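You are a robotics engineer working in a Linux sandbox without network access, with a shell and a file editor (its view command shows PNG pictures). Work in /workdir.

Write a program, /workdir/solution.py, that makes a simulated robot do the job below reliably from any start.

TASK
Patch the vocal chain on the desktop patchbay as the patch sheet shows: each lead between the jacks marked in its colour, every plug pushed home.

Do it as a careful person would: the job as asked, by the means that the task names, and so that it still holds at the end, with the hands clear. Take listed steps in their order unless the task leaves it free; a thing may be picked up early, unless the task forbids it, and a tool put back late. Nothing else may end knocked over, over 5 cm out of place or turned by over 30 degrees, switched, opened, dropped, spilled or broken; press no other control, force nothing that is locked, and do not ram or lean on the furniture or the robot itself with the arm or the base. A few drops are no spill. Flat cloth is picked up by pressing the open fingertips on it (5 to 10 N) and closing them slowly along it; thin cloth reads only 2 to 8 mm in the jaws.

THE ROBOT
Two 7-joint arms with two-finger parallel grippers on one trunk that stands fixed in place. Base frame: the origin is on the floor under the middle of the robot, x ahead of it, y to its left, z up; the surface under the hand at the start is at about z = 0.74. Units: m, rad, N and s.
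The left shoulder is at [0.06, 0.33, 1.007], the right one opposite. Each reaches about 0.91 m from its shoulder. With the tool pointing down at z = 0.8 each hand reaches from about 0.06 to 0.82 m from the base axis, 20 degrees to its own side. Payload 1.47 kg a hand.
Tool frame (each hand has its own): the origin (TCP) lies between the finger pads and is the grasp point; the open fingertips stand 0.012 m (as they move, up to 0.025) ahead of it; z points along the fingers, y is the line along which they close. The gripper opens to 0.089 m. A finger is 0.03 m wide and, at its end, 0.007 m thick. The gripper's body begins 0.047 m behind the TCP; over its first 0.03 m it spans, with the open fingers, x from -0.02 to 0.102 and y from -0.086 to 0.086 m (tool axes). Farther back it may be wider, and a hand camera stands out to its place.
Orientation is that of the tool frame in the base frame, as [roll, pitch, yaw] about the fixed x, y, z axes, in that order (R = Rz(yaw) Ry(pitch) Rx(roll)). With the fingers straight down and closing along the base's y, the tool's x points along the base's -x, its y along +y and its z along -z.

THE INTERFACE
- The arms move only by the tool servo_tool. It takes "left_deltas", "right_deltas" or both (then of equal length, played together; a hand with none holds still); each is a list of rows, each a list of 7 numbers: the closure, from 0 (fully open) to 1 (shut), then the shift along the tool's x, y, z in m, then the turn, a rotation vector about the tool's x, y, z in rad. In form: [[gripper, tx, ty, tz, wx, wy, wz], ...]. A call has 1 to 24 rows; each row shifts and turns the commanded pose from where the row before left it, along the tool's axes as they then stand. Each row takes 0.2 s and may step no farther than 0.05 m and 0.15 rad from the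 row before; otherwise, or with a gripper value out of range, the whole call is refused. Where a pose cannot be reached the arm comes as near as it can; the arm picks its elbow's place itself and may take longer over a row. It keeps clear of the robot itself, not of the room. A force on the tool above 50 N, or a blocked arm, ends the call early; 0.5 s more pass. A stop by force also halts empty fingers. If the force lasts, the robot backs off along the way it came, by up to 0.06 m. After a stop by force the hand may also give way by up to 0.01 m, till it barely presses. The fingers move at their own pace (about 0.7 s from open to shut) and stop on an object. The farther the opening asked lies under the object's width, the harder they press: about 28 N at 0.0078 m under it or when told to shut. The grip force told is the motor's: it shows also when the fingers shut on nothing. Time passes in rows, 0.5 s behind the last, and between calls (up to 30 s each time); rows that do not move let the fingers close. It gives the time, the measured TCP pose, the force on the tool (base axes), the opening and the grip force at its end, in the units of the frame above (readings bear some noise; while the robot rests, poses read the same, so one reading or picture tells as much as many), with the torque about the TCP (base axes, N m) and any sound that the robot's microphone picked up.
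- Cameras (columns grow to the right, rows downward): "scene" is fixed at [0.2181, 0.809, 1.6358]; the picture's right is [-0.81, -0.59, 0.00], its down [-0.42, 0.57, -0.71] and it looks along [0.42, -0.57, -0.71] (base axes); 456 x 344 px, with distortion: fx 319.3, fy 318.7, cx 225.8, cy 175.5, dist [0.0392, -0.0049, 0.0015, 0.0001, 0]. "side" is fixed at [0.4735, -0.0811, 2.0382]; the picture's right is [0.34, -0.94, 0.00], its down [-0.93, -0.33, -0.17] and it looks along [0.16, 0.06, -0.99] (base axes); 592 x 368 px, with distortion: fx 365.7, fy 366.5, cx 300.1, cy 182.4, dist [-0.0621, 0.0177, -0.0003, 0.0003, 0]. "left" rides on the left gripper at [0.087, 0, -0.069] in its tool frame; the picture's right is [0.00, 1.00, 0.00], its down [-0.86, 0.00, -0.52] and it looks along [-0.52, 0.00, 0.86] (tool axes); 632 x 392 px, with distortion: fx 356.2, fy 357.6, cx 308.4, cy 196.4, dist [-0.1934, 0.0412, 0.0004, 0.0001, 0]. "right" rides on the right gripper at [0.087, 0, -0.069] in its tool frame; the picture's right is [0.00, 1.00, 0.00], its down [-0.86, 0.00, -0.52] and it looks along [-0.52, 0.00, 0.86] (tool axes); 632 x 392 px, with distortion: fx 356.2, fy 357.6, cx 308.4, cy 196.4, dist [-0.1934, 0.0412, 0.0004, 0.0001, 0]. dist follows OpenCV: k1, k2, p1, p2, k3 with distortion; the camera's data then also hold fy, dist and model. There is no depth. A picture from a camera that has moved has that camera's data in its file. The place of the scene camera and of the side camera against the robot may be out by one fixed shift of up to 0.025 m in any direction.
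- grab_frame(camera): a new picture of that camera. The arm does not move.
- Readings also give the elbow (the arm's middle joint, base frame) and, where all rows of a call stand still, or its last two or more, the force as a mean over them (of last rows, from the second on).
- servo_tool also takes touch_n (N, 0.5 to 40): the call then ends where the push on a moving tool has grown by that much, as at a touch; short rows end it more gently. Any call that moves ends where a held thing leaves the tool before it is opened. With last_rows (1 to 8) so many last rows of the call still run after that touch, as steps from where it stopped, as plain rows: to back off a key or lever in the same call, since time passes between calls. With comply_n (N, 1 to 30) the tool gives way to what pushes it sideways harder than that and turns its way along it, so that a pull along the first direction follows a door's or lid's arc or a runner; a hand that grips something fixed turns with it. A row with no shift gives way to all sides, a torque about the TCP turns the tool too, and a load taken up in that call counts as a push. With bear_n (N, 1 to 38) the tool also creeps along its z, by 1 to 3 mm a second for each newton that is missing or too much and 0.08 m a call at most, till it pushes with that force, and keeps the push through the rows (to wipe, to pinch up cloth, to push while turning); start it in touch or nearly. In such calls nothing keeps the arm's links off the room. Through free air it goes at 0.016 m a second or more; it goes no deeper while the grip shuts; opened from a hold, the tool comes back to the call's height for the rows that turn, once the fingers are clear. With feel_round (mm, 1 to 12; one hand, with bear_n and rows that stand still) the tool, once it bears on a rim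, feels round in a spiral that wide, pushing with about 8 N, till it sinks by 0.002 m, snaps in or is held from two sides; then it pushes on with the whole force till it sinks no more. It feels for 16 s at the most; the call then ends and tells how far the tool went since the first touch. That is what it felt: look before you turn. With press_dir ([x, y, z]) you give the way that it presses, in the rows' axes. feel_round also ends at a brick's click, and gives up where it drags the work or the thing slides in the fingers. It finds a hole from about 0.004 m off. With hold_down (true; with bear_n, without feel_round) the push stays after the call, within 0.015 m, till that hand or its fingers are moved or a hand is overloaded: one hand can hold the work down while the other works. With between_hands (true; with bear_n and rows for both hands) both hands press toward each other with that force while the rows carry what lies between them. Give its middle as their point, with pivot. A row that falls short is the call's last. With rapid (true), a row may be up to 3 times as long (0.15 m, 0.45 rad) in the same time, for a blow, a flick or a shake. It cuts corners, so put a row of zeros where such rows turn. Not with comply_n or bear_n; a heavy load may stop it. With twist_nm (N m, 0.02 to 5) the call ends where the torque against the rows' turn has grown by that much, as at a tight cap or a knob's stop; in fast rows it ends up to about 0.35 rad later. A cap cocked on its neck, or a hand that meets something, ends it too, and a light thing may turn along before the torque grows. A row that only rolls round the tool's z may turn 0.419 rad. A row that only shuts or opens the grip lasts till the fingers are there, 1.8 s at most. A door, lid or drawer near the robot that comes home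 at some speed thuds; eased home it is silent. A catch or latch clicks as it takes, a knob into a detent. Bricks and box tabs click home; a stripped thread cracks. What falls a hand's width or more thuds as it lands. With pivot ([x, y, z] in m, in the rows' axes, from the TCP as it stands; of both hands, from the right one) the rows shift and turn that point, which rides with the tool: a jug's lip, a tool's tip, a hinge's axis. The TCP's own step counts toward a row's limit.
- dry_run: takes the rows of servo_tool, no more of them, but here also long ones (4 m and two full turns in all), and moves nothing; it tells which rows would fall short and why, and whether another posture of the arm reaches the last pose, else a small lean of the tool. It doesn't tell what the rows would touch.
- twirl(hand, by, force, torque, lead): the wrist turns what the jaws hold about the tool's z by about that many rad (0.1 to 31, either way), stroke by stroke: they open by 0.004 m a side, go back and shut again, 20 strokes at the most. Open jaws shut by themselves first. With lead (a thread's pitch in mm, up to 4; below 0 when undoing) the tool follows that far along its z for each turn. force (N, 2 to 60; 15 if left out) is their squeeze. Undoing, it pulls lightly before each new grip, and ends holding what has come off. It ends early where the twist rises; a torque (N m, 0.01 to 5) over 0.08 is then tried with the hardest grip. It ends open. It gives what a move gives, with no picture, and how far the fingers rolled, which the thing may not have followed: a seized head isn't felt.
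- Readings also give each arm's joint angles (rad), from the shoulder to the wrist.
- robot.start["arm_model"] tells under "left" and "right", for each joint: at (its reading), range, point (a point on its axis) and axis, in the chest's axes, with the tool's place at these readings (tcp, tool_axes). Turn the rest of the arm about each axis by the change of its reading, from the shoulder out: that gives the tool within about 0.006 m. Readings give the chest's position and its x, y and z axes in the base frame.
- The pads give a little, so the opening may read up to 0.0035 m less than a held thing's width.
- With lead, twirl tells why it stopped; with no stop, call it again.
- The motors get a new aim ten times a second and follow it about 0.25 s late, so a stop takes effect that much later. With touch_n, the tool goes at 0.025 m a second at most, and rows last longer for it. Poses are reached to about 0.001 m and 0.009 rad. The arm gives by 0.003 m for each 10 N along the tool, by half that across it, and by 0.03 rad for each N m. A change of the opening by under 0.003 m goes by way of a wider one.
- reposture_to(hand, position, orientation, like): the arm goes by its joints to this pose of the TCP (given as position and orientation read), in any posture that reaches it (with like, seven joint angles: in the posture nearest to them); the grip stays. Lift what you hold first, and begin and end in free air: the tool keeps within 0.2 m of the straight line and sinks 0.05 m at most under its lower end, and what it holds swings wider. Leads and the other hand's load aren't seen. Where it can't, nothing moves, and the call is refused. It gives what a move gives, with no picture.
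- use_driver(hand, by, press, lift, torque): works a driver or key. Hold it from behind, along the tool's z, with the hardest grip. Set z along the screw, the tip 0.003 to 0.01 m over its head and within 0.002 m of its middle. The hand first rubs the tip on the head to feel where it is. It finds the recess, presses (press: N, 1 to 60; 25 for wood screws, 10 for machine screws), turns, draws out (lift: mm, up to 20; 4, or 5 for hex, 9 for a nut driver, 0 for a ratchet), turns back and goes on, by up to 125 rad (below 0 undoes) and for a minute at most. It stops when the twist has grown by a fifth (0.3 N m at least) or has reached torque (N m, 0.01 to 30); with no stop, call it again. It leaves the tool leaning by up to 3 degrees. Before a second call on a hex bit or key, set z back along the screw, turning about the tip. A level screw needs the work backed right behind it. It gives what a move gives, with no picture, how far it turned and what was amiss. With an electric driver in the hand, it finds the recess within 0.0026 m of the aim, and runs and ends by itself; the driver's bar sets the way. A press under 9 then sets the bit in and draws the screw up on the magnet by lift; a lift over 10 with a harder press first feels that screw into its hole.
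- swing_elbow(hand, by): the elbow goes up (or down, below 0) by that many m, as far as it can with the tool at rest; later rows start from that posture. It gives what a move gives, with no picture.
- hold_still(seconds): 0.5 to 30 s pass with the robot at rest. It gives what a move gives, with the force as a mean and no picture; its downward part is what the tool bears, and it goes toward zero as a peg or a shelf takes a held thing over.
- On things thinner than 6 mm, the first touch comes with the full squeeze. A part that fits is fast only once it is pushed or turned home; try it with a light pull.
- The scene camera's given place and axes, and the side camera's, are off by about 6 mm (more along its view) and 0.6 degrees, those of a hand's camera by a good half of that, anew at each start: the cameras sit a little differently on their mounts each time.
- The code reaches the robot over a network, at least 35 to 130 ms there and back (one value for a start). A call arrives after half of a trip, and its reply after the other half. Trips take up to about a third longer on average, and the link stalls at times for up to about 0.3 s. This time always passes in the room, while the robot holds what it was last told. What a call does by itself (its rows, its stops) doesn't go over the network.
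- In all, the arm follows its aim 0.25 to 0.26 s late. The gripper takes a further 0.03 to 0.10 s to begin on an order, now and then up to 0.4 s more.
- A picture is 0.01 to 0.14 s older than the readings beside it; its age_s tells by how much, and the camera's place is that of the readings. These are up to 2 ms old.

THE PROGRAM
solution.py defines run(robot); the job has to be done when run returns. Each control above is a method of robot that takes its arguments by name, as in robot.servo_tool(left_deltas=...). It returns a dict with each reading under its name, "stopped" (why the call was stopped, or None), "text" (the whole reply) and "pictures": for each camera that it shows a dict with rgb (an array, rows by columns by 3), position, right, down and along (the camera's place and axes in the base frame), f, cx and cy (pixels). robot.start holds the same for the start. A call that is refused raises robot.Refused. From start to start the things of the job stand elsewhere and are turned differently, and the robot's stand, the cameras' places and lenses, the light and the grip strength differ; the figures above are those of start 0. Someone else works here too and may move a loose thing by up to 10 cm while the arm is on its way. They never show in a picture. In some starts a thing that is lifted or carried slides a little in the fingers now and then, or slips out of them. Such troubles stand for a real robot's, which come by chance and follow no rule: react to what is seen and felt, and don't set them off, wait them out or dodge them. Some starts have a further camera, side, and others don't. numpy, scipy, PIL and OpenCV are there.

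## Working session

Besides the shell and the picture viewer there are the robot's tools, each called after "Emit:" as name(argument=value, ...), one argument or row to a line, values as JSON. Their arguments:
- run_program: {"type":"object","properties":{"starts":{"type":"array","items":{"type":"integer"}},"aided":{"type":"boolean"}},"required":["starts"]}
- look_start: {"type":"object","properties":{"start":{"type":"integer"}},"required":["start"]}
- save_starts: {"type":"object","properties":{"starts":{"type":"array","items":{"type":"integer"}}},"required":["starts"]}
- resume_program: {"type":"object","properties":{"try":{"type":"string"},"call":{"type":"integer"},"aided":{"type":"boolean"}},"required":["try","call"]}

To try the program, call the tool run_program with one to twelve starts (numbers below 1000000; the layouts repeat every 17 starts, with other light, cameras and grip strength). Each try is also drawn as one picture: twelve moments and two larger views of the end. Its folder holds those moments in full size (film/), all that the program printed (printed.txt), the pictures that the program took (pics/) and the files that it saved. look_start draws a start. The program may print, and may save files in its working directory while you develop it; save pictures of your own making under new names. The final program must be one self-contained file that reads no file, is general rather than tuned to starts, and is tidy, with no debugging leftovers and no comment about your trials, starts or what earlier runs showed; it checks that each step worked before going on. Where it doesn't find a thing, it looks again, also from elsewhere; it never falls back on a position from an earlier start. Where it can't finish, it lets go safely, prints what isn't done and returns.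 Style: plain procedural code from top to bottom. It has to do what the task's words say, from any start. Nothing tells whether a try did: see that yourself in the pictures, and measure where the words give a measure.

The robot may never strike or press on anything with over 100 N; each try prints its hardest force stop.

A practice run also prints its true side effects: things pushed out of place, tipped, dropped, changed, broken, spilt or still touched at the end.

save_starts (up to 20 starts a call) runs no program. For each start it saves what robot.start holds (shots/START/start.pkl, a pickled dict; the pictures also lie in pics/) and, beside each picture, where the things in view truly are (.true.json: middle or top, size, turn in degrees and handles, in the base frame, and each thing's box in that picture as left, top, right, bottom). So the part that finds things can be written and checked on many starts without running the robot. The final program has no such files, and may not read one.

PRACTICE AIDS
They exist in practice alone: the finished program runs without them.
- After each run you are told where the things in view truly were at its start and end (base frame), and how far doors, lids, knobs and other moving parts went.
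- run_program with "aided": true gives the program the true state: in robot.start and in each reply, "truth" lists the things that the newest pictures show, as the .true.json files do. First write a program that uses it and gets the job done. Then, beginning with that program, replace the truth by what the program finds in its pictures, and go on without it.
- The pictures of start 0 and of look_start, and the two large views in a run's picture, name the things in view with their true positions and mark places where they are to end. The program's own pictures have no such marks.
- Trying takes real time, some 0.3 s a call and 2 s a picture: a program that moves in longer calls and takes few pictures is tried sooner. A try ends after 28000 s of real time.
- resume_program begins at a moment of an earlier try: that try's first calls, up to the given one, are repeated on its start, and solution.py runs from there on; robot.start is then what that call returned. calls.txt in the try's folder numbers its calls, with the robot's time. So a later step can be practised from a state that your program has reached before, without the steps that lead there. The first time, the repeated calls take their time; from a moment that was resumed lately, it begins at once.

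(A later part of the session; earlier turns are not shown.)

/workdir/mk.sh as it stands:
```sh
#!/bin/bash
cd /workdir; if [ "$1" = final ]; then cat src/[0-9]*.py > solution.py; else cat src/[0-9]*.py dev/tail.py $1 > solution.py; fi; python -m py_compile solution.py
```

```bash
cd /workdir && cat src/60_survey.py; cat dev/tail.py; cat dev/x32.py
```

```text
# ---------------------------------------------------------------- finding things

def find_bay():
    """Look over the desk until the patchbay shows, and note its rough pose."""
    for x, y, distance in ((0.56, 0.0, 0.38), (0.5, 0.2, 0.42), (0.5, -0.2, 0.42), (0.66, 0.0, 0.45), (0.4, 0.0, 0.38)):
        for hand in sorted(HANDS, key=lambda h: -SIDE[h] * y):
            view = look(hand, (x, y, S['panel']), np.pi, rad(-5), distance)
            score, bay = search_bay(view, (x, y), 0.25) if view else (0, None)
            found = fit_bay(view, bay) if score > 0.5 else None
            if found and len(found[1]) >= len(JACKS) - 1 - 1.5 * len(S['filled']):
                S['bay'] = found[0]
                return
    raise RuntimeError('the patchbay was not found')


def survey_bay(hand):
    """Sightings of the rings from several sides, each with the bay pose that it gives."""
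    sightings = []
    for yaw, tilt, distance in ((-180, -15, 0.27), (-145, 10, 0.28), (-90, 60, 0.3), (-10, 45, 0.27)):
        view = look(hand, S['bay'][:3], rad(yaw) * SIDE[hand], rad(tilt), distance)
        score, bay = search_bay(view, S['bay'], 0.15) if view else (0, None)
        found = fit_bay(view, bay) if score > 0.66 else None
        if found:
            S['bay'] = found[0]
            sightings.append((view, *found))
    return sightings


def find_sheet(hand):
    """Read the sheet with this hand's camera, which also learns the light's white from it."""
    ahead = S['bay'][:3] + [0.26, 0, 0.13]
    for y, tilt, distance in ((0, -45, 0.47), (0.1, -35, 0.5), (-0.1, -35, 0.5), (0, -25, 0.55), (0.25, -40, 0.5),
                              (-0.25, -40, 0.5)):
        view = look(hand, ahead + [0, y, 0], np.pi, rad(tilt), distance)
        sheet = read_sheet(view) if view else None
        if sheet:
            S['sheet'], S['white'][hand] = sheet, sheet['white']
            return {name: sorted(marks) for name, marks in sheet['marks'].items()}
    raise RuntimeError('the patch sheet could not be read')


def survey():
    """Locate the bay, calibrate both hand cameras on it, and read from the sheet the jacks of each colour."""
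    for hand in HANDS:
        park(hand)
    find_bay()
    for _ in range(3):
        sightings, plans = [], []
        for hand in HANDS:
            plans.append(find_sheet(hand))
            sightings += survey_bay(hand)
        unmoved = [(view, places, pixels) for view, bay, places, pixels in sightings
                   if np.linalg.norm(bay[:2] - S['bay'][:2]) < 0.015]
        if plans[0] == plans[1] and all(sum(view['hand'] == hand for view, *_ in unmoved) >= 2 for hand in HANDS):
            bay, mounts, misfit = calibrate(unmoved, S['bay'])
            if misfit < 0.8:
                S['bay'], S['mount'], S['panel'], S['plan'] = bay, mounts, bay[2], plans[0]
                S['colours'] = {name: np.mean(list(marks.values()), 0) for name, marks in S['sheet']['marks'].items()}
                return
    raise RuntimeError('the pictures of the patchbay and the sheet do not agree')


def bay_in_place(view):
    """Whether a picture leaves the bay where it is thought to be; a steep one also refreshes its pose."""
    found = fit_bay(view, S['bay'])
    count = len(found[1]) if found else 0
    if count < 5:
        score, bay = search_bay(view, S['bay'], 0.15)
        found = fit_bay(view, bay) if score > 0.4 else None
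        if not found or len(found[1]) < count + 3:
            return True
    elif unit(camera_pose(view)[0] - S['bay'][:3])[2] > 0.7:
        S['bay'] = found[0]
    corners = [JACKS['output', 1], JACKS['input', 6]]
    return np.linalg.norm(on_bay(corners, found[0]) - on_bay(corners), axis=1).max() < 0.007


def anchors(name):
    """Where a lead is plugged in."""
    return [on_bay(JACKS[jack]) for jack, colour in S['filled'].items() if colour == name]


def loose_plugs(view, name):
    """The plugs of one colour that a picture shows lying about, as (centre, axis)."""
    plugs = []
    for centre, axis, likeness in spot_plugs(view, name):
        surface = S['panel'] if np.all(np.abs(in_bay(centre)[:2]) < BAY_HALF) and centre[2] > S['panel'] else TABLE
        slope = axis[2]

        def prior(c, a):
            gap = lowest_point(c, a) - surface
            return [gap / (0.003 if gap > 0 else 0.0005), (a[2] - slope) / 0.1]

        centre, axis, agree = fit_plug(view, name, centre, axis, prior, False)
        seated = any(np.linalg.norm(project(view, centre) - project(view, anchor + HOME * UP))
                     < 0.016 * view['f'][0] / np.linalg.norm(centre - view['position']) for anchor in anchors(name))
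        local = in_bay(centre + np.array([[-BARREL_HALF], [0], [BARREL_HALF]]) * axis)
        sunken = np.any(np.all(np.abs(local[:, :2]) < BAY_HALF, axis=1) & (local[:, 2] < -0.01))
        if likeness > 0.68 and agree > 0.55 and not seated and not sunken:
            plugs.append((centre, axis))
    return plugs


def search_plugs(name):
    """Look for the loose plugs of a colour: first where they were last, then all over the desk."""
    places = [(0.6, 0.52), (0.6, -0.52), (0.42, 0.0), (0.42, 0.28), (0.42, -0.28), (0.62, 0.2), (0.62, -0.2), (0.7, 0.0)]
    if name in S['last seen']:
        last = S['last seen'][name][:2]
        places = [tuple(last)] + sorted(places, key=lambda place: np.linalg.norm(place - last))
    places = [place for place in places if all(np.linalg.norm(place - anchor[:2]) < 0.45 for anchor in anchors(name))]
    for turned in (False, True):
        for x, y in places:
            for hand in sorted(HANDS, key=lambda h: abs(pose(h)[0][1] - y)):
                if turned:
                    yaw, tilt = azimuth(hand, (x, y)), rad(50)
                elif abs(y) > 0.35:
                    yaw, tilt = azimuth(hand, (x, y)), rad(31)
                else:
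                    yaw, tilt = rad(-160) * SIDE[hand], rad(10)
                view = look(hand, (x, y, TABLE), yaw, tilt, 0.38) if SIDE[hand] * y > -0.3 else None
                if view:
                    if not bay_in_place(view):
                        raise RuntimeError('the patchbay has moved')
                    for colour in S['colours'].keys() - S['last seen'].keys():
                        for centre, _ in loose_plugs(view, colour):
                            S['last seen'][colour] = centre
                    plugs = loose_plugs(view, name)
                    if plugs:
                        return plugs
                    break
    return []


def inspect_plugs():
    """Look at the plugs in the bay, and note those that stand proud or have come out."""
    unsure, seen_proud = dict(S['filled']), {}
    for hand, yaw in (('left', -175), ('left', -140), ('right', 140), ('right', 175)):
        view = look(hand, S['bay'][:3] + 0.02 * UP, rad(yaw), rad(-15), 0.35) if unsure else None
        if view and not bay_in_place(view):
            raise RuntimeError('the patchbay has moved')
        for jack, name in list(unsure.items()) if view else []:
            likeness, proud = plug_in_jack(view, name, jack)
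            if likeness < 0.25 and ring_centre(view, on_bay(JACKS[jack])) is not None:
                del S['filled'][jack], unsure[jack]
            elif proud is not None and proud > 0.003:
                seen_proud[jack] = proud
            elif proud is not None:
                del unsure[jack]
    S['proud'].update({jack: proud for jack, proud in seen_proud.items() if jack in unsure})


# ---- development only
PATIENCE = 1250
import traceback as _tb, time as _time
_log = open('log.txt', 'w')
_depth = [0]
def _fmt(x):
    if isinstance(x, np.ndarray): return '[' + ' '.join('%.4g' % round(v, 4) for v in x.ravel()[:9]) + ']'
    if isinstance(x, (float, np.floating)): return '%.4g' % x
    if isinstance(x, dict): return 'view' if 'rgb' in x else '{' + ','.join(map(str, list(x)[:6])) + '}'
    if isinstance(x, (list, tuple)): return '(' + ', '.join(_fmt(v) for v in x[:6]) + ')'
    return str(x)
def _say(*a):
    print('%6.1f #%d' % (S['reading']['t'], _count[0]), '  ' * _depth[0], *a, file=_log, flush=True)
_count = [0]
def _wrap(n):
    f = globals()[n]
    def g(*a, **k):
        _say('>', n, _fmt(a)); _depth[0] += 1; t0 = _time.process_time()
        try: r = f(*a, **k)
        except Exception as e:
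            _depth[0] -= 1; _say('!', n, repr(e)); raise
        _depth[0] -= 1
        if r is not None: _say('<', n, _fmt(r), 'cpu %.1f' % (_time.process_time() - t0))
        return r
    globals()[n] = g
def _quiet(n):
    f = globals()[n]
    def g(*a, **k):
        r = f(*a, **k); _say('=', n, _fmt([x for x in a if not isinstance(x, dict)]), '->', _fmt(r)); return r
    globals()[n] = g
_call = call
def call(control, **a):
    _count[0] += 1
    try: r = _call(control, **a)
    except Exception as e:
        _say('REFUSED', control, str(e)[:150]); raise
    h = a.get('hand') or ('left' if 'left_deltas' in a else 'right' if 'right_deltas' in a else None)
    if h:
        R = S['reading']
        _say('.', control[:5], h[0], len(a.get(h + '_deltas', [])), {k: v for k, v in a.items() if k in ('touch_n', 'bear_n')} or '', _fmt(pose(h)[0]), _fmt(np.degrees(yaw_and_tilt(h)).round()), 'F', R[h + '_ft_force'], 'w', R[h + '_grip_width'], 'q', _fmt(np.round(R[h + '_joint angles'], 1)), r or '', R['text'].split('\n')[-1][:200] if 'bear_n' in a else '')
    return r
def _grab(c):
    _count[0] += 1
    r = S['robot'].grab_frame(camera=c)
    T = ['%s %s %d/%d' % (t['name'][0], _fmt(np.array(t['centre'])), t['yaw'], t['tilt']) for t in r.get('truth', []) if ('plug' in t['name'] and t['name'].split()[0] == S.get('dev name')) or 'bay' in t['name']]
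    o, R = as_view(c, r['pictures'][c])['tool']
    near = [(np.array(t['centre']) - o) @ R for t in r.get('truth', []) if 'plug' in t['name'] and np.linalg.norm(t['centre'] - o) < 0.045]
    _say('pic', c, ' | '.join(T), *(['intool'] + [_fmt(n) for n in near] if near else []))
    S.setdefault('dev truth', {})[_count[0]] = r.get('truth', [])
    S.setdefault('dev state', {})[_count[0]] = {k: __import__('copy').deepcopy(S[k]) for k in ('bay', 'filled', 'last seen', 'laid out', 'opening', 'holding', 'panel', 'proud', 'presses', 'misses') if k in S}
    return r['pictures'][c]
def picture(hand): return as_view(hand, _grab(hand))
for _n in 'survey find_bay find_sheet survey_bay search_plugs straddle lay_out plan_take take insert enter press_home let_go advance unplug approach move_plug put_back inspect_plugs'.split() + globals().get('_EXTRA', []):
    if _n in globals(): _wrap(_n)
for _n in 'calibrate bay_in_place best_order loose_plugs plug_between_fingers plug_after_sliding plug_in_jack'.split():
    if _n in globals(): _quiet(_n)
_patch = patch
def patch(name, *a):
    S['dev name'] = name
    return _patch(name, *a)
_run = run
def run(robot):
    try: _run(robot)
    except Exception:
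        print(_tb.format_exc()[-900:])
    import pickle
    pickle.dump({k: v for k, v in S.items() if k not in ('robot', 'reading')}, open('state.pkl', 'wb'))
def restore(robot, path, n=None):
    import pickle
    S.update(pickle.load(open(path, 'rb'))); S.update(robot=robot, reading=robot.start)
    if n: S.update(S['dev state'][max(k for k in S['dev state'] if k <= n)]); _count[0] = n
    call('hold_still', seconds=0.5)
PATIENCE = 1600
_follow = follow
_drop = {'n': 0}
def follow(hand, path, **options):
    if hand in S['holding'] and not options and len(path) > 3 and max(p[0][2] for p in path) > 0.83:
        if 'rng' not in _drop:
            _drop['rng'] = np.random.default_rng(int(abs(S['robot'].start['left_position'][0] * 1e4 + S['robot'].start['right_position'][1] * 1e7)))
            _drop['at'] = set(_drop['rng'].choice(np.arange(1, 22), 2, replace=False))
        _drop['n'] += 1
        if _drop['n'] in _drop['at']:
            k = max(1, int(len(path) * _drop['rng'].uniform(0.3, 1.0)))
            _follow(hand, path[:k])
            _say('DROP', hand, S['holding'][hand][0], _fmt(pose(hand)[0]))
            print('test drop', S['holding'][hand][0], _fmt(pose(hand)[0]))
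            set_jaws(hand, 0.03); call('hold_still', seconds=0.5); set_jaws(hand, 0.0)
            return 'the held thing left the tool'
    return _follow(hand, path, **options)
```

```bash
cd /workdir && cat src/70_handle.py
```

```text
# ---------------------------------------------------------------- picking plugs up

def leaning_at(centre, yaw, tilt=LEAN):
    """The hand's pose as it rolls back along a plug that lies on the table, its heel next to the barrel."""
    heel = np.r_[centre[:2], TABLE + 0.0012] - (0.003 + (BARREL - 0.0012) * (LEAN - tilt)) * heading(yaw)
    return heel - orient(yaw, tilt) @ HEEL, yaw, tilt


def over_plug(centre, yaw, height=0.0):
    """The upright hand's pose with its fingertips round a plug's barrel, or this much above that."""
    return np.r_[leaning_at(centre, yaw, 0.0)[0][:2], centre[2] + HEEL[2] - 0.0052 + height], yaw, 0.0


def grip_spot(centre, axis, along):
    """The place this far along a plug, no higher than its barrel and not sunk into the table."""
    spot = centre + along * axis
    return np.r_[spot[:2], max(min(spot[2], centre[2]), TABLE + BARREL)]


def can_pick(hand, spot, yaw, extra=0.0):
    """Whether the upright hand can get down to a spot; extra adds to the reach and the room that it must have to spare."""
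    farther = spot + extra * heading(azimuth(hand, spot))
    return (clearance(*over_plug(spot, yaw, 0.003)) > 0.003 + 0.25 * extra
            and all(reachable(hand, *over_plug(farther, yaw, height)) for height in (0, 0.1)))


def can_lean(hand, centre, yaw):
    poses = [leaning_at(centre, yaw, tilt) for tilt in (0, LEAN / 2, LEAN)]
    return (centre[0] + min(0, TIP * np.cos(yaw)) > DESK_EDGE + 0.04
            and all(clearance(*goal) > 0.02 for goal in poses) and all(reachable(hand, *goal) for goal in poses))


def straddle(hand, name, centre, axis, backward, along):
    """Lower the fingers round a spot along a loose plug, with the camera over its tip or, if backward, over its cable.

    Returns that spot and the hand's yaw."""
    spot, yaw, height = grip_spot(centre, axis, along), bearing(axis) + np.pi * backward, 0.1
    park(OTHER[hand])
    rise(hand, TRAVEL_HEIGHT)
    S['opening'][hand] = NARROW
    travel(hand, *over_plug(spot, yaw, height))
    for _ in range(6):
        seen = min(loose_plugs(picture(hand), name), key=lambda plug: np.linalg.norm(plug[0] - centre), default=None)
        S['last seen'][name] = seen[0] if seen else centre
        if not seen or np.linalg.norm(seen[0] - centre) > 0.03:
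            raise RuntimeError(f'the {name} plug is not where it was seen')
        steady = np.linalg.norm((seen[0] - centre)[:2]) < 0.006 and abs(wrap(bearing(seen[1]) - bearing(axis))) < 0.15
        centre, axis = seen
        spot, yaws = grip_spot(centre, axis, along), bearing(axis) + np.pi * backward + rad([0, 4, -4, 8, -8, 12, -12])
        yaw = next((yaw for yaw in yaws if can_pick(hand, spot, yaw, -0.01)), None)
        if yaw is None:
            S['misses'] += 1
            raise RuntimeError(f'the {hand} hand cannot get at the {name} plug')
        if steady and (height < 0.1 or along):
            break
        height = 0.05 if steady else height
        glide(hand, over_plug(spot, yaw, height))
    S['opening'][hand] = CAGE if along else NARROW
    settle(hand, *over_plug(spot, yaw, 0.016))
    position, _, _ = over_plug(spot, yaw)
    if feel(hand, position, orient(yaw, 0), 4):
        if pose(hand)[0][2] > position[2] + 0.004:
            S['misses'] += 1
            raise RuntimeError(f'the fingers met something above the {name} plug')
        glide(hand, (pose(hand)[0] + 0.001 * UP, yaw, 0))
    return spot, yaw


def grip(hand, name, tilt, thinnest=0.0105):
    """Shut the fingers on a barrel or on a thinner part; tilt is the hand's at which the plug will lie level."""
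    set_jaws(hand, 0.0)
    if not thinnest < jaw_width(hand) < 0.0165:
        set_jaws(hand, NARROW)
        S['misses'] += thinnest < BARREL
        raise RuntimeError(f'the fingers did not close on the {name} plug')
    S['holding'][hand], S['misses'] = (name, tilt), 0


def release(hand, opening):
    S['holding'].pop(hand, None)
    set_jaws(hand, opening)


def set_down(hand, centre, yaw, step=0.02):
    """Take the held plug straight to a place on the table, and lower it there."""
    name, tilt = S['holding'][hand]
    position, _, _ = leaning_at(centre, yaw, tilt)
    glide(hand, (position + 0.015 * UP, yaw, tilt), step=step)
    if feel(hand, position, orient(yaw, tilt), 4):
        glide(hand, (pose(hand)[0] + 0.0005 * UP, yaw, tilt))
    S['last seen'][name] = centre


def lane(y):
    """The point at this y of the free strip of table in front of the patchbay."""
    front = on_bay([(-BAY_HALF[0], -BAY_HALF[1]), (BAY_HALF[0], -BAY_HALF[1])])[:, 0]
    return np.array([np.clip(front.min() - 0.09, DESK_EDGE + 0.06, 0.41), y, TABLE + BARREL])


def pick_any(name, plugs):
    """Grip a lead at or near one of these plugs, after each miss elsewhere; returns the hand, and whether it is backward."""
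    plugs = sorted(plugs, key=lambda plug: abs(plug[0][1]), reverse=S['misses'] // len(GRIP_SPOTS) % 2 == 1)
    for along, backward, (centre, axis) in product(np.roll(GRIP_SPOTS, -S['misses']), (True, False), plugs):
        for hand in sorted(HANDS, key=lambda h: -SIDE[h] * centre[1]):
            if can_pick(hand, grip_spot(centre, axis, along), bearing(axis) + np.pi * backward):
                straddle(hand, name, centre, axis, backward, along)
                grip(hand, name, 0.0, THINNEST)
                return hand, backward
    raise RuntimeError(f'no hand can get at the {name} lead' if plugs else f'the {name} lead was not found')


def lay_out(name, plugs, jack):
    """Lift a whole lead by one end and lay it straight in front of the bay.

    One that is pulled out of a jack for this comes down curled, and is left to be laid out once more."""
    seated = [other for other, colour in S['filled'].items() if colour == name]
    hand, backward = (unplug(seated[0]), False) if seated else pick_any(name, plugs)
    side, position, (yaw, tilt) = SIDE[hand], pose(hand)[0], yaw_and_tilt(hand)
    end = lane(-side * np.clip(0.27 - side * on_bay(JACKS[jack])[1], 0.1, 0.24))
    end_yaw, end_tilt = -side * np.pi / 2 + np.pi * backward, S['holding'][hand][1]
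    inward = np.array([0.06, 0.33 * side, position[2]]) - position
    drawn_in = position + unit(inward) * max(0, np.linalg.norm(inward) - 0.44)
    S['laid out'].discard(name)
    glide(hand, (position + 0.12 * UP, yaw, tilt), (np.r_[drawn_in[:2], HANGING + 0.06 * len(seated)], yaw, 0),
          (np.array([end[0], end[1] + 0.34 * side, HANGING]), end_yaw, end_tilt), step=0.025)
    call('hold_still', seconds=1.0)
    set_down(hand, end, end_yaw)
    release(hand, NARROW + 0.01)
    if not seated:
        S['laid out'].add(name)


def plan_take(name, jack, centre, axis, along):
    """How to lean over a plug: the hand, whether it picks it backward, and where it first moves it (or None).

    A plug that is picked backward or off its barrel is only moved, to be taken afresh. A lead's second plug is best
    brought in from the far side of its first, or else the cable loops across the jack."""
    options, spot = [], grip_spot(centre, axis, along)
    beyond = sum(jack[1] - other[1] for other, colour in S['filled'].items() if colour == name)
    leaners = [hand for hand in HANDS if jack_yaw(hand, jack, USUAL_HOLD) is not None]
    places = plane_grid((0.4, centre[1]), (0.12, 0.24), 0.02, TABLE + BARREL).reshape(-1, 3)
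    for hand, backward, leaner in product(HANDS, (False, True), leaners):
        only_moved = backward or along != 0
        if (leaner != hand and not only_moved) or not can_pick(hand, spot, bearing(axis) + np.pi * backward):
            continue
        start = unwound(hand, spot, bearing(axis) + np.pi * backward)
        strain = max(0.0, wrist_turn(hand, spot, start) - rad(140)) + 0.6 * backward + (SIDE[leaner] * beyond > 0)
        if not only_moved and centre[2] < TABLE + 0.013 and abs(start + SIDE[hand] * np.pi / 2) < rad(50):
            options.append((strain, hand, False, leaner, None))
        for yaw, place in product(-SIDE[leaner] * rad(np.arange(60, 121, 15)), places):
            rear, spin = place - 0.08 * heading(yaw), abs(unwound(hand, place, yaw + np.pi * backward) - start)
            swing = np.linalg.norm(rear - spot + 0.08 * heading(bearing(axis)))
            slack = all(np.linalg.norm((rear - anchor)[:2]) < 0.2 for anchor in anchors(name))
            if slack and spin < rad(135) and swing >= 0.04 * only_moved:
                options.append((0.03 + strain + swing + 0.06 * spin, hand, backward, leaner, (place, yaw)))
    for _, hand, backward, leaner, elsewhere in sorted(options, key=lambda option: option[0]):
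        place, yaw = elsewhere or (centre, bearing(axis))
        if (can_lean(leaner, place, yaw) and can_pick(hand, place, yaw + np.pi * backward)
                and (not backward and along == 0 or can_pick(leaner, place, yaw, 0.02))):
            return hand, backward, along, elsewhere
    return None


def move_plug(hand, name, spot, yaw, place, new_yaw):
    """Carry what the fingers straddle to a place on the table, over the bay if that is in the way."""
    grip(hand, name, 0.0, THINNEST)
    crosses = np.any(np.all(np.abs(in_bay(np.linspace(spot, place, 12))[:, :2]) < BAY_HALF + 0.02, axis=1))
    height = S['panel'] + 0.07 if crosses else spot[2] + 0.02
    glide(hand, over_plug(np.r_[spot[:2], height], yaw), over_plug(np.r_[place[:2], height], new_yaw), step=0.02)
    set_down(hand, place, new_yaw)


def stands_out(held):
    """How far the barrel of a plug between the fingers reaches past their foremost corner."""
    return (held[0] - HEEL * [-1, 1, 1]) @ held[1] + BARREL_HALF


def firmly_held(held):
    """Whether the barrel is well between the fingers, and points far enough out of them."""
    return held is not None and -0.006 < stands_out(held) < 0.012 and rad(5) < np.arctan2(*held[1][::2]) < rad(44)


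def take(hand, name, centre, yaw):
    """Lean back and grip the straddled plug so that it points away from the hand; returns its pose in the tool."""
    release(hand, CAGE)
    glide(hand, *[leaning_at(centre, yaw, tilt) for tilt in np.linspace(0, LEAN, 11)[1:]])
    seen = plug_between_fingers(picture(hand), name)
    for leeway in (0.008, 0.009, 0.012):
        if seen is not None and not -0.002 < stands_out(seen) < 0.006:
            centre = centre + (stands_out(seen) - 0.002) * heading(yaw)
            glide(hand, leaning_at(centre, yaw), step=0.005)
        grip(hand, name, LEAN)
        seen = plug_between_fingers(picture(hand), name)
        if firmly_held(seen) and stands_out(seen) < leeway:
            return seen
        release(hand, CAGE)
    raise RuntimeError(f'the {name} plug sits badly in the fingers')


# ---------------------------------------------------------------- plugging in

def over_jack(jack, held, yaw, height, back=0.0):
    """The hand's pose at which the held plug is upright, its tip this high over a jack or back from it."""
    tilt = -np.arctan2(held[1][0], held[1][2])
    tip = on_bay(JACKS[jack]) + height * UP + back * heading(yaw)
    return tip - orient(yaw, tilt) @ (held[0] + TIP * held[1]), yaw, tilt


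def on_shoulder(jack, yaw, proud):
    """The hand's pose with the ends of its fingers on top of the barrel of a plug that stands this far proud."""
    tilt = rad(-10)
    return on_bay(JACKS[jack]) + (HOME + BARREL_HALF + proud) * UP - orient(yaw, tilt) @ [-0.003, 0, HEEL[2]], yaw, tilt


def tip_height(hand, held):
    origin, axes = pose(hand)
    return (origin + axes @ (held[0] + TIP * held[1]))[2] - S['panel']


def jack_yaw(hand, jack, held):
    """The hand's yaw at a jack: its camera to the front of the bay, as far as wrist and other plugs allow."""
    options = []
    for change in rad(np.arange(-60, 61, 10)):
        position, yaw, tilt = over_jack(jack, held, S['bay'][3] - np.pi / 2 + change, -0.02)
        own_way = SIDE[hand] * wrap(yaw - azimuth(hand, position)) < 0
        if own_way and wrist_turn(hand, position, yaw) < rad(155) and reachable(hand, position, yaw, tilt):
            options.append((min(clearance(position, yaw, tilt, jack), 0.006) - 0.003 * abs(change), yaw))
    return max(options)[1] if options else None


def check_hold(hand, name, jack, held, at_jack):
    """Look at the bay and the held plug; returns the plug's pose in the tool, corrected if it has slid."""
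    view = picture(hand)
    if not bay_in_place(view):
        raise RuntimeError('the patchbay has moved')
    ring = ring_centre(view, on_bay(JACKS[jack])) if at_jack else None
    if ring is not None:
        S['bay'][:2] += (ring - on_bay(JACKS[jack]))[:2]
    held = plug_after_sliding(view, name, held, not at_jack) or plug_after_sliding(view, name, held, False)
    if not firmly_held(held):
        raise RuntimeError(f'the {name} plug has slid in the fingers')
    return held


def enter(hand, name, jack, held, yaw):
    """Slide the held plug into its jack as far as it goes easily; returns its depth, or None if it missed.

    Where the tip meets the panel it is lifted and tried a little farther on: dragged, it would swing in the fingers."""
    aim, _, tilt = over_jack(jack, held, yaw, 0.004)
    for ahead, aside in ((0, 0), (-3, 0), (3, 0), (0, -2.5), (0, 2.5), (-6, 0), (6, 0)):
        position = aim + 0.001 * (ahead * heading(yaw) + aside * heading(yaw + np.pi / 2))
        settle(hand, position, yaw, tilt)
        if not feel(hand, position - 0.014 * UP, orient(yaw, tilt), 9, step=0.001) or tip_height(hand, held) < -0.005:
            feel(hand, pose(hand)[0] - (tip_height(hand, held) + 0.022) * UP, orient(yaw, tilt), 12)
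            now = plug_after_sliding(picture(hand), name, held, False)
            upright = now is not None and (pose(hand)[1] @ now[1])[2] < -np.cos(rad(12))
            return -tip_height(hand, now) if upright and tip_height(hand, now) < -0.01 else None
    return None


def insert(hand, name, jack, held):
    """Carry the held plug to its jack, set it in and let go of it."""
    position, (yaw, tilt) = pose(hand)[0], yaw_and_tilt(hand)
    way = [(position + 0.07 * UP, yaw, tilt)]
    yaw = jack_yaw(hand, jack, held) or jack_yaw(hand, jack, USUAL_HOLD)
    for last in (False, False, True):
        glide(hand, *way, over_jack(jack, held, yaw, 0.06, JACKS[jack][1] + BAY_HALF[1] + 0.05), step=0.025)
        held = check_hold(hand, name, jack, held, False)
        glide(hand, over_jack(jack, held, yaw, 0.06), over_jack(jack, held, yaw, 0.015), step=0.02)
        steady = check_hold(hand, name, jack, held, True) is held
        depth = enter(hand, name, jack, held, yaw) if steady or last else None
        if depth:
            release(hand, NARROW)
            S['filled'][jack], S['proud'][jack], S['presses'][jack] = name, TIP - HOME - depth, 0
            S['last seen'][name] = lane(on_bay(JACKS[jack])[1])
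            glide(hand, (pose(hand)[0] + 0.025 * UP, *yaw_and_tilt(hand)), on_shoulder(jack, yaw, S['proud'][jack] + 0.008))
            return
        way = [(pose(hand)[0] + 0.03 * UP, *yaw_and_tilt(hand)), over_jack(jack, held, yaw, 0.06)]
    raise RuntimeError(f'the {name} plug did not find its jack')


def press_home(hand, jack):
    """Press on top of a plug's barrel, with the fingers round the cone above it, until it is home; then withdraw."""
    name, (yaw, _) = S['filled'][jack], yaw_and_tilt(hand)
    S['presses'][jack] += 1
    settle(hand, *on_shoulder(jack, yaw, S['proud'][jack] + 0.006))
    set_jaws(hand, COLLAR)
    home, _, tilt = on_shoulder(jack, yaw, 0.0)
    feel(hand, home - 0.002 * UP, orient(yaw, tilt), 4, step=0.001)
    set_jaws(hand, 0.0)
    there, leeway = jaw_width(hand) > 0.006, 0.0013
    for force in (24, 31) if there else ():
        bear(hand, force)
        proud = pose(hand)[0][2] - home[2]
        on_top = proud > -0.002 and jaw_width(hand) < 0.011
        S['proud'][jack] = proud if on_top else 0.012
        if on_top and proud < leeway:
            S['proud'][jack], S['presses'][jack] = 0.0, 0
            break
        if 'snap' in S['reading']['text']:
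            leeway = 0.005
    set_jaws(hand, NARROW)
    glide(hand, *way_out(pose(hand)[0], yaw), step=0.02)
    if not there:
        del S['filled'][jack]
    if not is_home(jack):
        raise RuntimeError(f'the {name} plug did not go home' if there else f'the {name} plug did not stay in its jack')


def way_out(position, yaw):
    """Poses that lead away from a plug in the bay, toward the front, where its cable is not."""
    return [(position + ahead * heading(yaw) + up * UP, yaw, rad(tilt))
            for ahead, up, tilt in ((0.025, 0.025, -15), (0.08, 0.07, -25), (0.15, 0.11, -25))]


def approach(jack):
    """Put the fingers of a hand round the cone of the plug in a jack; returns that hand."""
    for hand in sorted(HANDS, key=lambda h: -SIDE[h] * on_bay(JACKS[jack])[1]):
        yaw = jack_yaw(hand, jack, USUAL_HOLD)
        if yaw is not None:
            goal = on_shoulder(jack, yaw, S['proud'][jack] + 0.008)
            way = way_out(goal[0], yaw)[::-1]
            park(OTHER[hand])
            rise(hand, TRAVEL_HEIGHT)
            S['opening'][hand] = NARROW
            travel(hand, *way[0])
            if not bay_in_place(picture(hand)):
                raise RuntimeError('the patchbay has moved')
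            glide(hand, *way[1:], goal, step=0.015)
            return hand
    raise RuntimeError(f'no hand can get at {jack[0]} {jack[1]}')


def unplug(jack):
    """Pull the plug out of a jack; returns the hand that holds it."""
    hand = approach(jack)
    position, yaw, tilt = over_jack(jack, USUAL_HOLD, yaw_and_tilt(hand)[0], S['proud'][jack] + HOME - TIP)
    settle(hand, position, yaw, tilt)
    grip(hand, S['filled'][jack], LEAN)
    if feel(hand, position + 0.05 * UP, orient(yaw, tilt), 40) or jaw_width(hand) < 0.0105:
        release(hand, NARROW)
        S['proud'][jack], S['presses'][jack] = 0.012, 0
        raise RuntimeError(f'the plug did not come out of {jack[0]} {jack[1]}')
    del S['filled'][jack]
    return hand


# ---------------------------------------------------------------- the job

def attempt(action, *arguments):
    """Run an action; returns whether it went through, and prints what stopped it if not."""
    try:
        action(*arguments)
        return True
    except (RuntimeError, S['robot'].Refused) as trouble:
        print(trouble)
        return False


def put_back(hand):
    """Lay the plug that a hand holds on the table in front of the bay."""
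    position, (yaw, _), (_, tilt) = pose(hand)[0], yaw_and_tilt(hand), S['holding'][hand]
    if position[2] > TABLE + 0.035:
        place, yaw = lane(np.clip(position[1], -0.2, 0.2)), -SIDE[hand] * np.pi / 2 if tilt else yaw
        rise(hand, S['panel'] + 0.12)
        glide(hand, (np.r_[place[:2], pose(hand)[0][2]], yaw, tilt), step=0.025)
        set_down(hand, place, yaw)


def let_go():
    """Put down whatever is held, and lift both hands clear."""
    for hand in HANDS:
        if hand in S['holding'] and jaw_width(hand) > THINNEST:
            attempt(put_back, hand)
        if S['opening'][hand] < NARROW:
            release(hand, NARROW)
        rise(hand, TRAVEL_HEIGHT)


def is_home(jack):
    return jack in S['filled'] and not S['proud'][jack]


def advance(name, jack, afresh):
    """One step toward having a plug of this colour home in a jack; afresh, its lead is laid out anew."""
    if jack in S['filled'] and S['presses'][jack] > 1:
        unplug(jack)
        let_go()
    elif jack in S['filled']:
        press_home(approach(jack), jack)
    else:
        plugs, plan = search_plugs(name), None
        if plugs and name in S['laid out'] and not afresh:
            centre, axis = min(plugs, key=lambda plug: np.linalg.norm(plug[0] - S['last seen'][name]))
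            plans = (plan_take(name, jack, centre, axis, along) for along in np.roll(GRIP_SPOTS, -S['misses']))
            plan = next(filter(None, plans), None)
            if plan is None and anchors(name):
                S['last seen'][name] = centre
                raise RuntimeError(f'no hand can take the {name} plug where it seems to lie')
        if plan is None:
            lay_out(name, plugs, jack)
            return
        hand, backward, along, elsewhere = plan
        centre, yaw = straddle(hand, name, centre, axis, backward, along)
        if elsewhere:
            move_plug(hand, name, centre, yaw, elsewhere[0], elsewhere[1] + np.pi * backward)
            centre, yaw = elsewhere
        if backward or along:
            release(hand, NARROW + 0.01)
        else:
            insert(hand, name, jack, take(hand, name, centre, yaw))
            press_home(hand, jack)


def patch(name, jacks):
    """Work on one lead until both its plugs are home, or the tries are used up."""
    failures, afresh, S['misses'] = 0, False, 0
    for _ in range(30):
        waiting = [jack for jack in jacks if not is_home(jack)]
        if not waiting or failures > 13 or S['reading']['t'] > PATIENCE:
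            return
        if attempt(advance, name, waiting[0], afresh):
            afresh = False
        else:
            failures += 1
            afresh = failures % 4 == 0
            attempt(let_go)
            attempt(find_bay)


def best_order(plan):
    """The order of the leads in which the hand least often reaches over a plug to the row behind it."""
    def crowding(order):
        return sum(0.3 ** abs(plan[earlier][0][1] - plan[later][1][1]) for earlier, later in combinations(order, 2))

    return min(permutations(plan), key=crowding)


def run(robot):
    S.update(robot=robot, reading=robot.start, model=robot.start['arm_model'], chest=np.array(robot.start['chest position']),
             mount={hand: np.zeros(6) for hand in HANDS}, opening={hand: FULL_OPENING for hand in HANDS},
             panel=TABLE + BAY_HEIGHT, white={}, filled={}, proud={}, presses={}, holding={}, misses=0)
    S['last seen'], S['laid out'] = {}, set()
    if attempt(survey) or attempt(survey):
        for _ in range(3):
            for name in best_order(S['plan']):
                patch(name, S['plan'][name])
            if not attempt(inspect_plugs) and attempt(find_bay):
                attempt(inspect_plugs)
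            undone = [(name, *jack) for name, jacks in S['plan'].items() for jack in jacks if not is_home(jack)]
            if not undone:
                break
        for name, row, column in undone:
            print(f'Not done: the {name} plug is not home in {row} {column}.')
    else:
        print('Not done: no lead is patched.')
    attempt(let_go)
    for hand in HANDS:
        attempt(park, hand)
```

```bash
cd /workdir && ./mk.sh final && cp solution.py tmp/final_v5.py && grep -n "truth\|open(\|pickle" solution.py; awk '{ if (length($0) > m) m = length($0) } END { print m }' solution.py
```

```text
127
```

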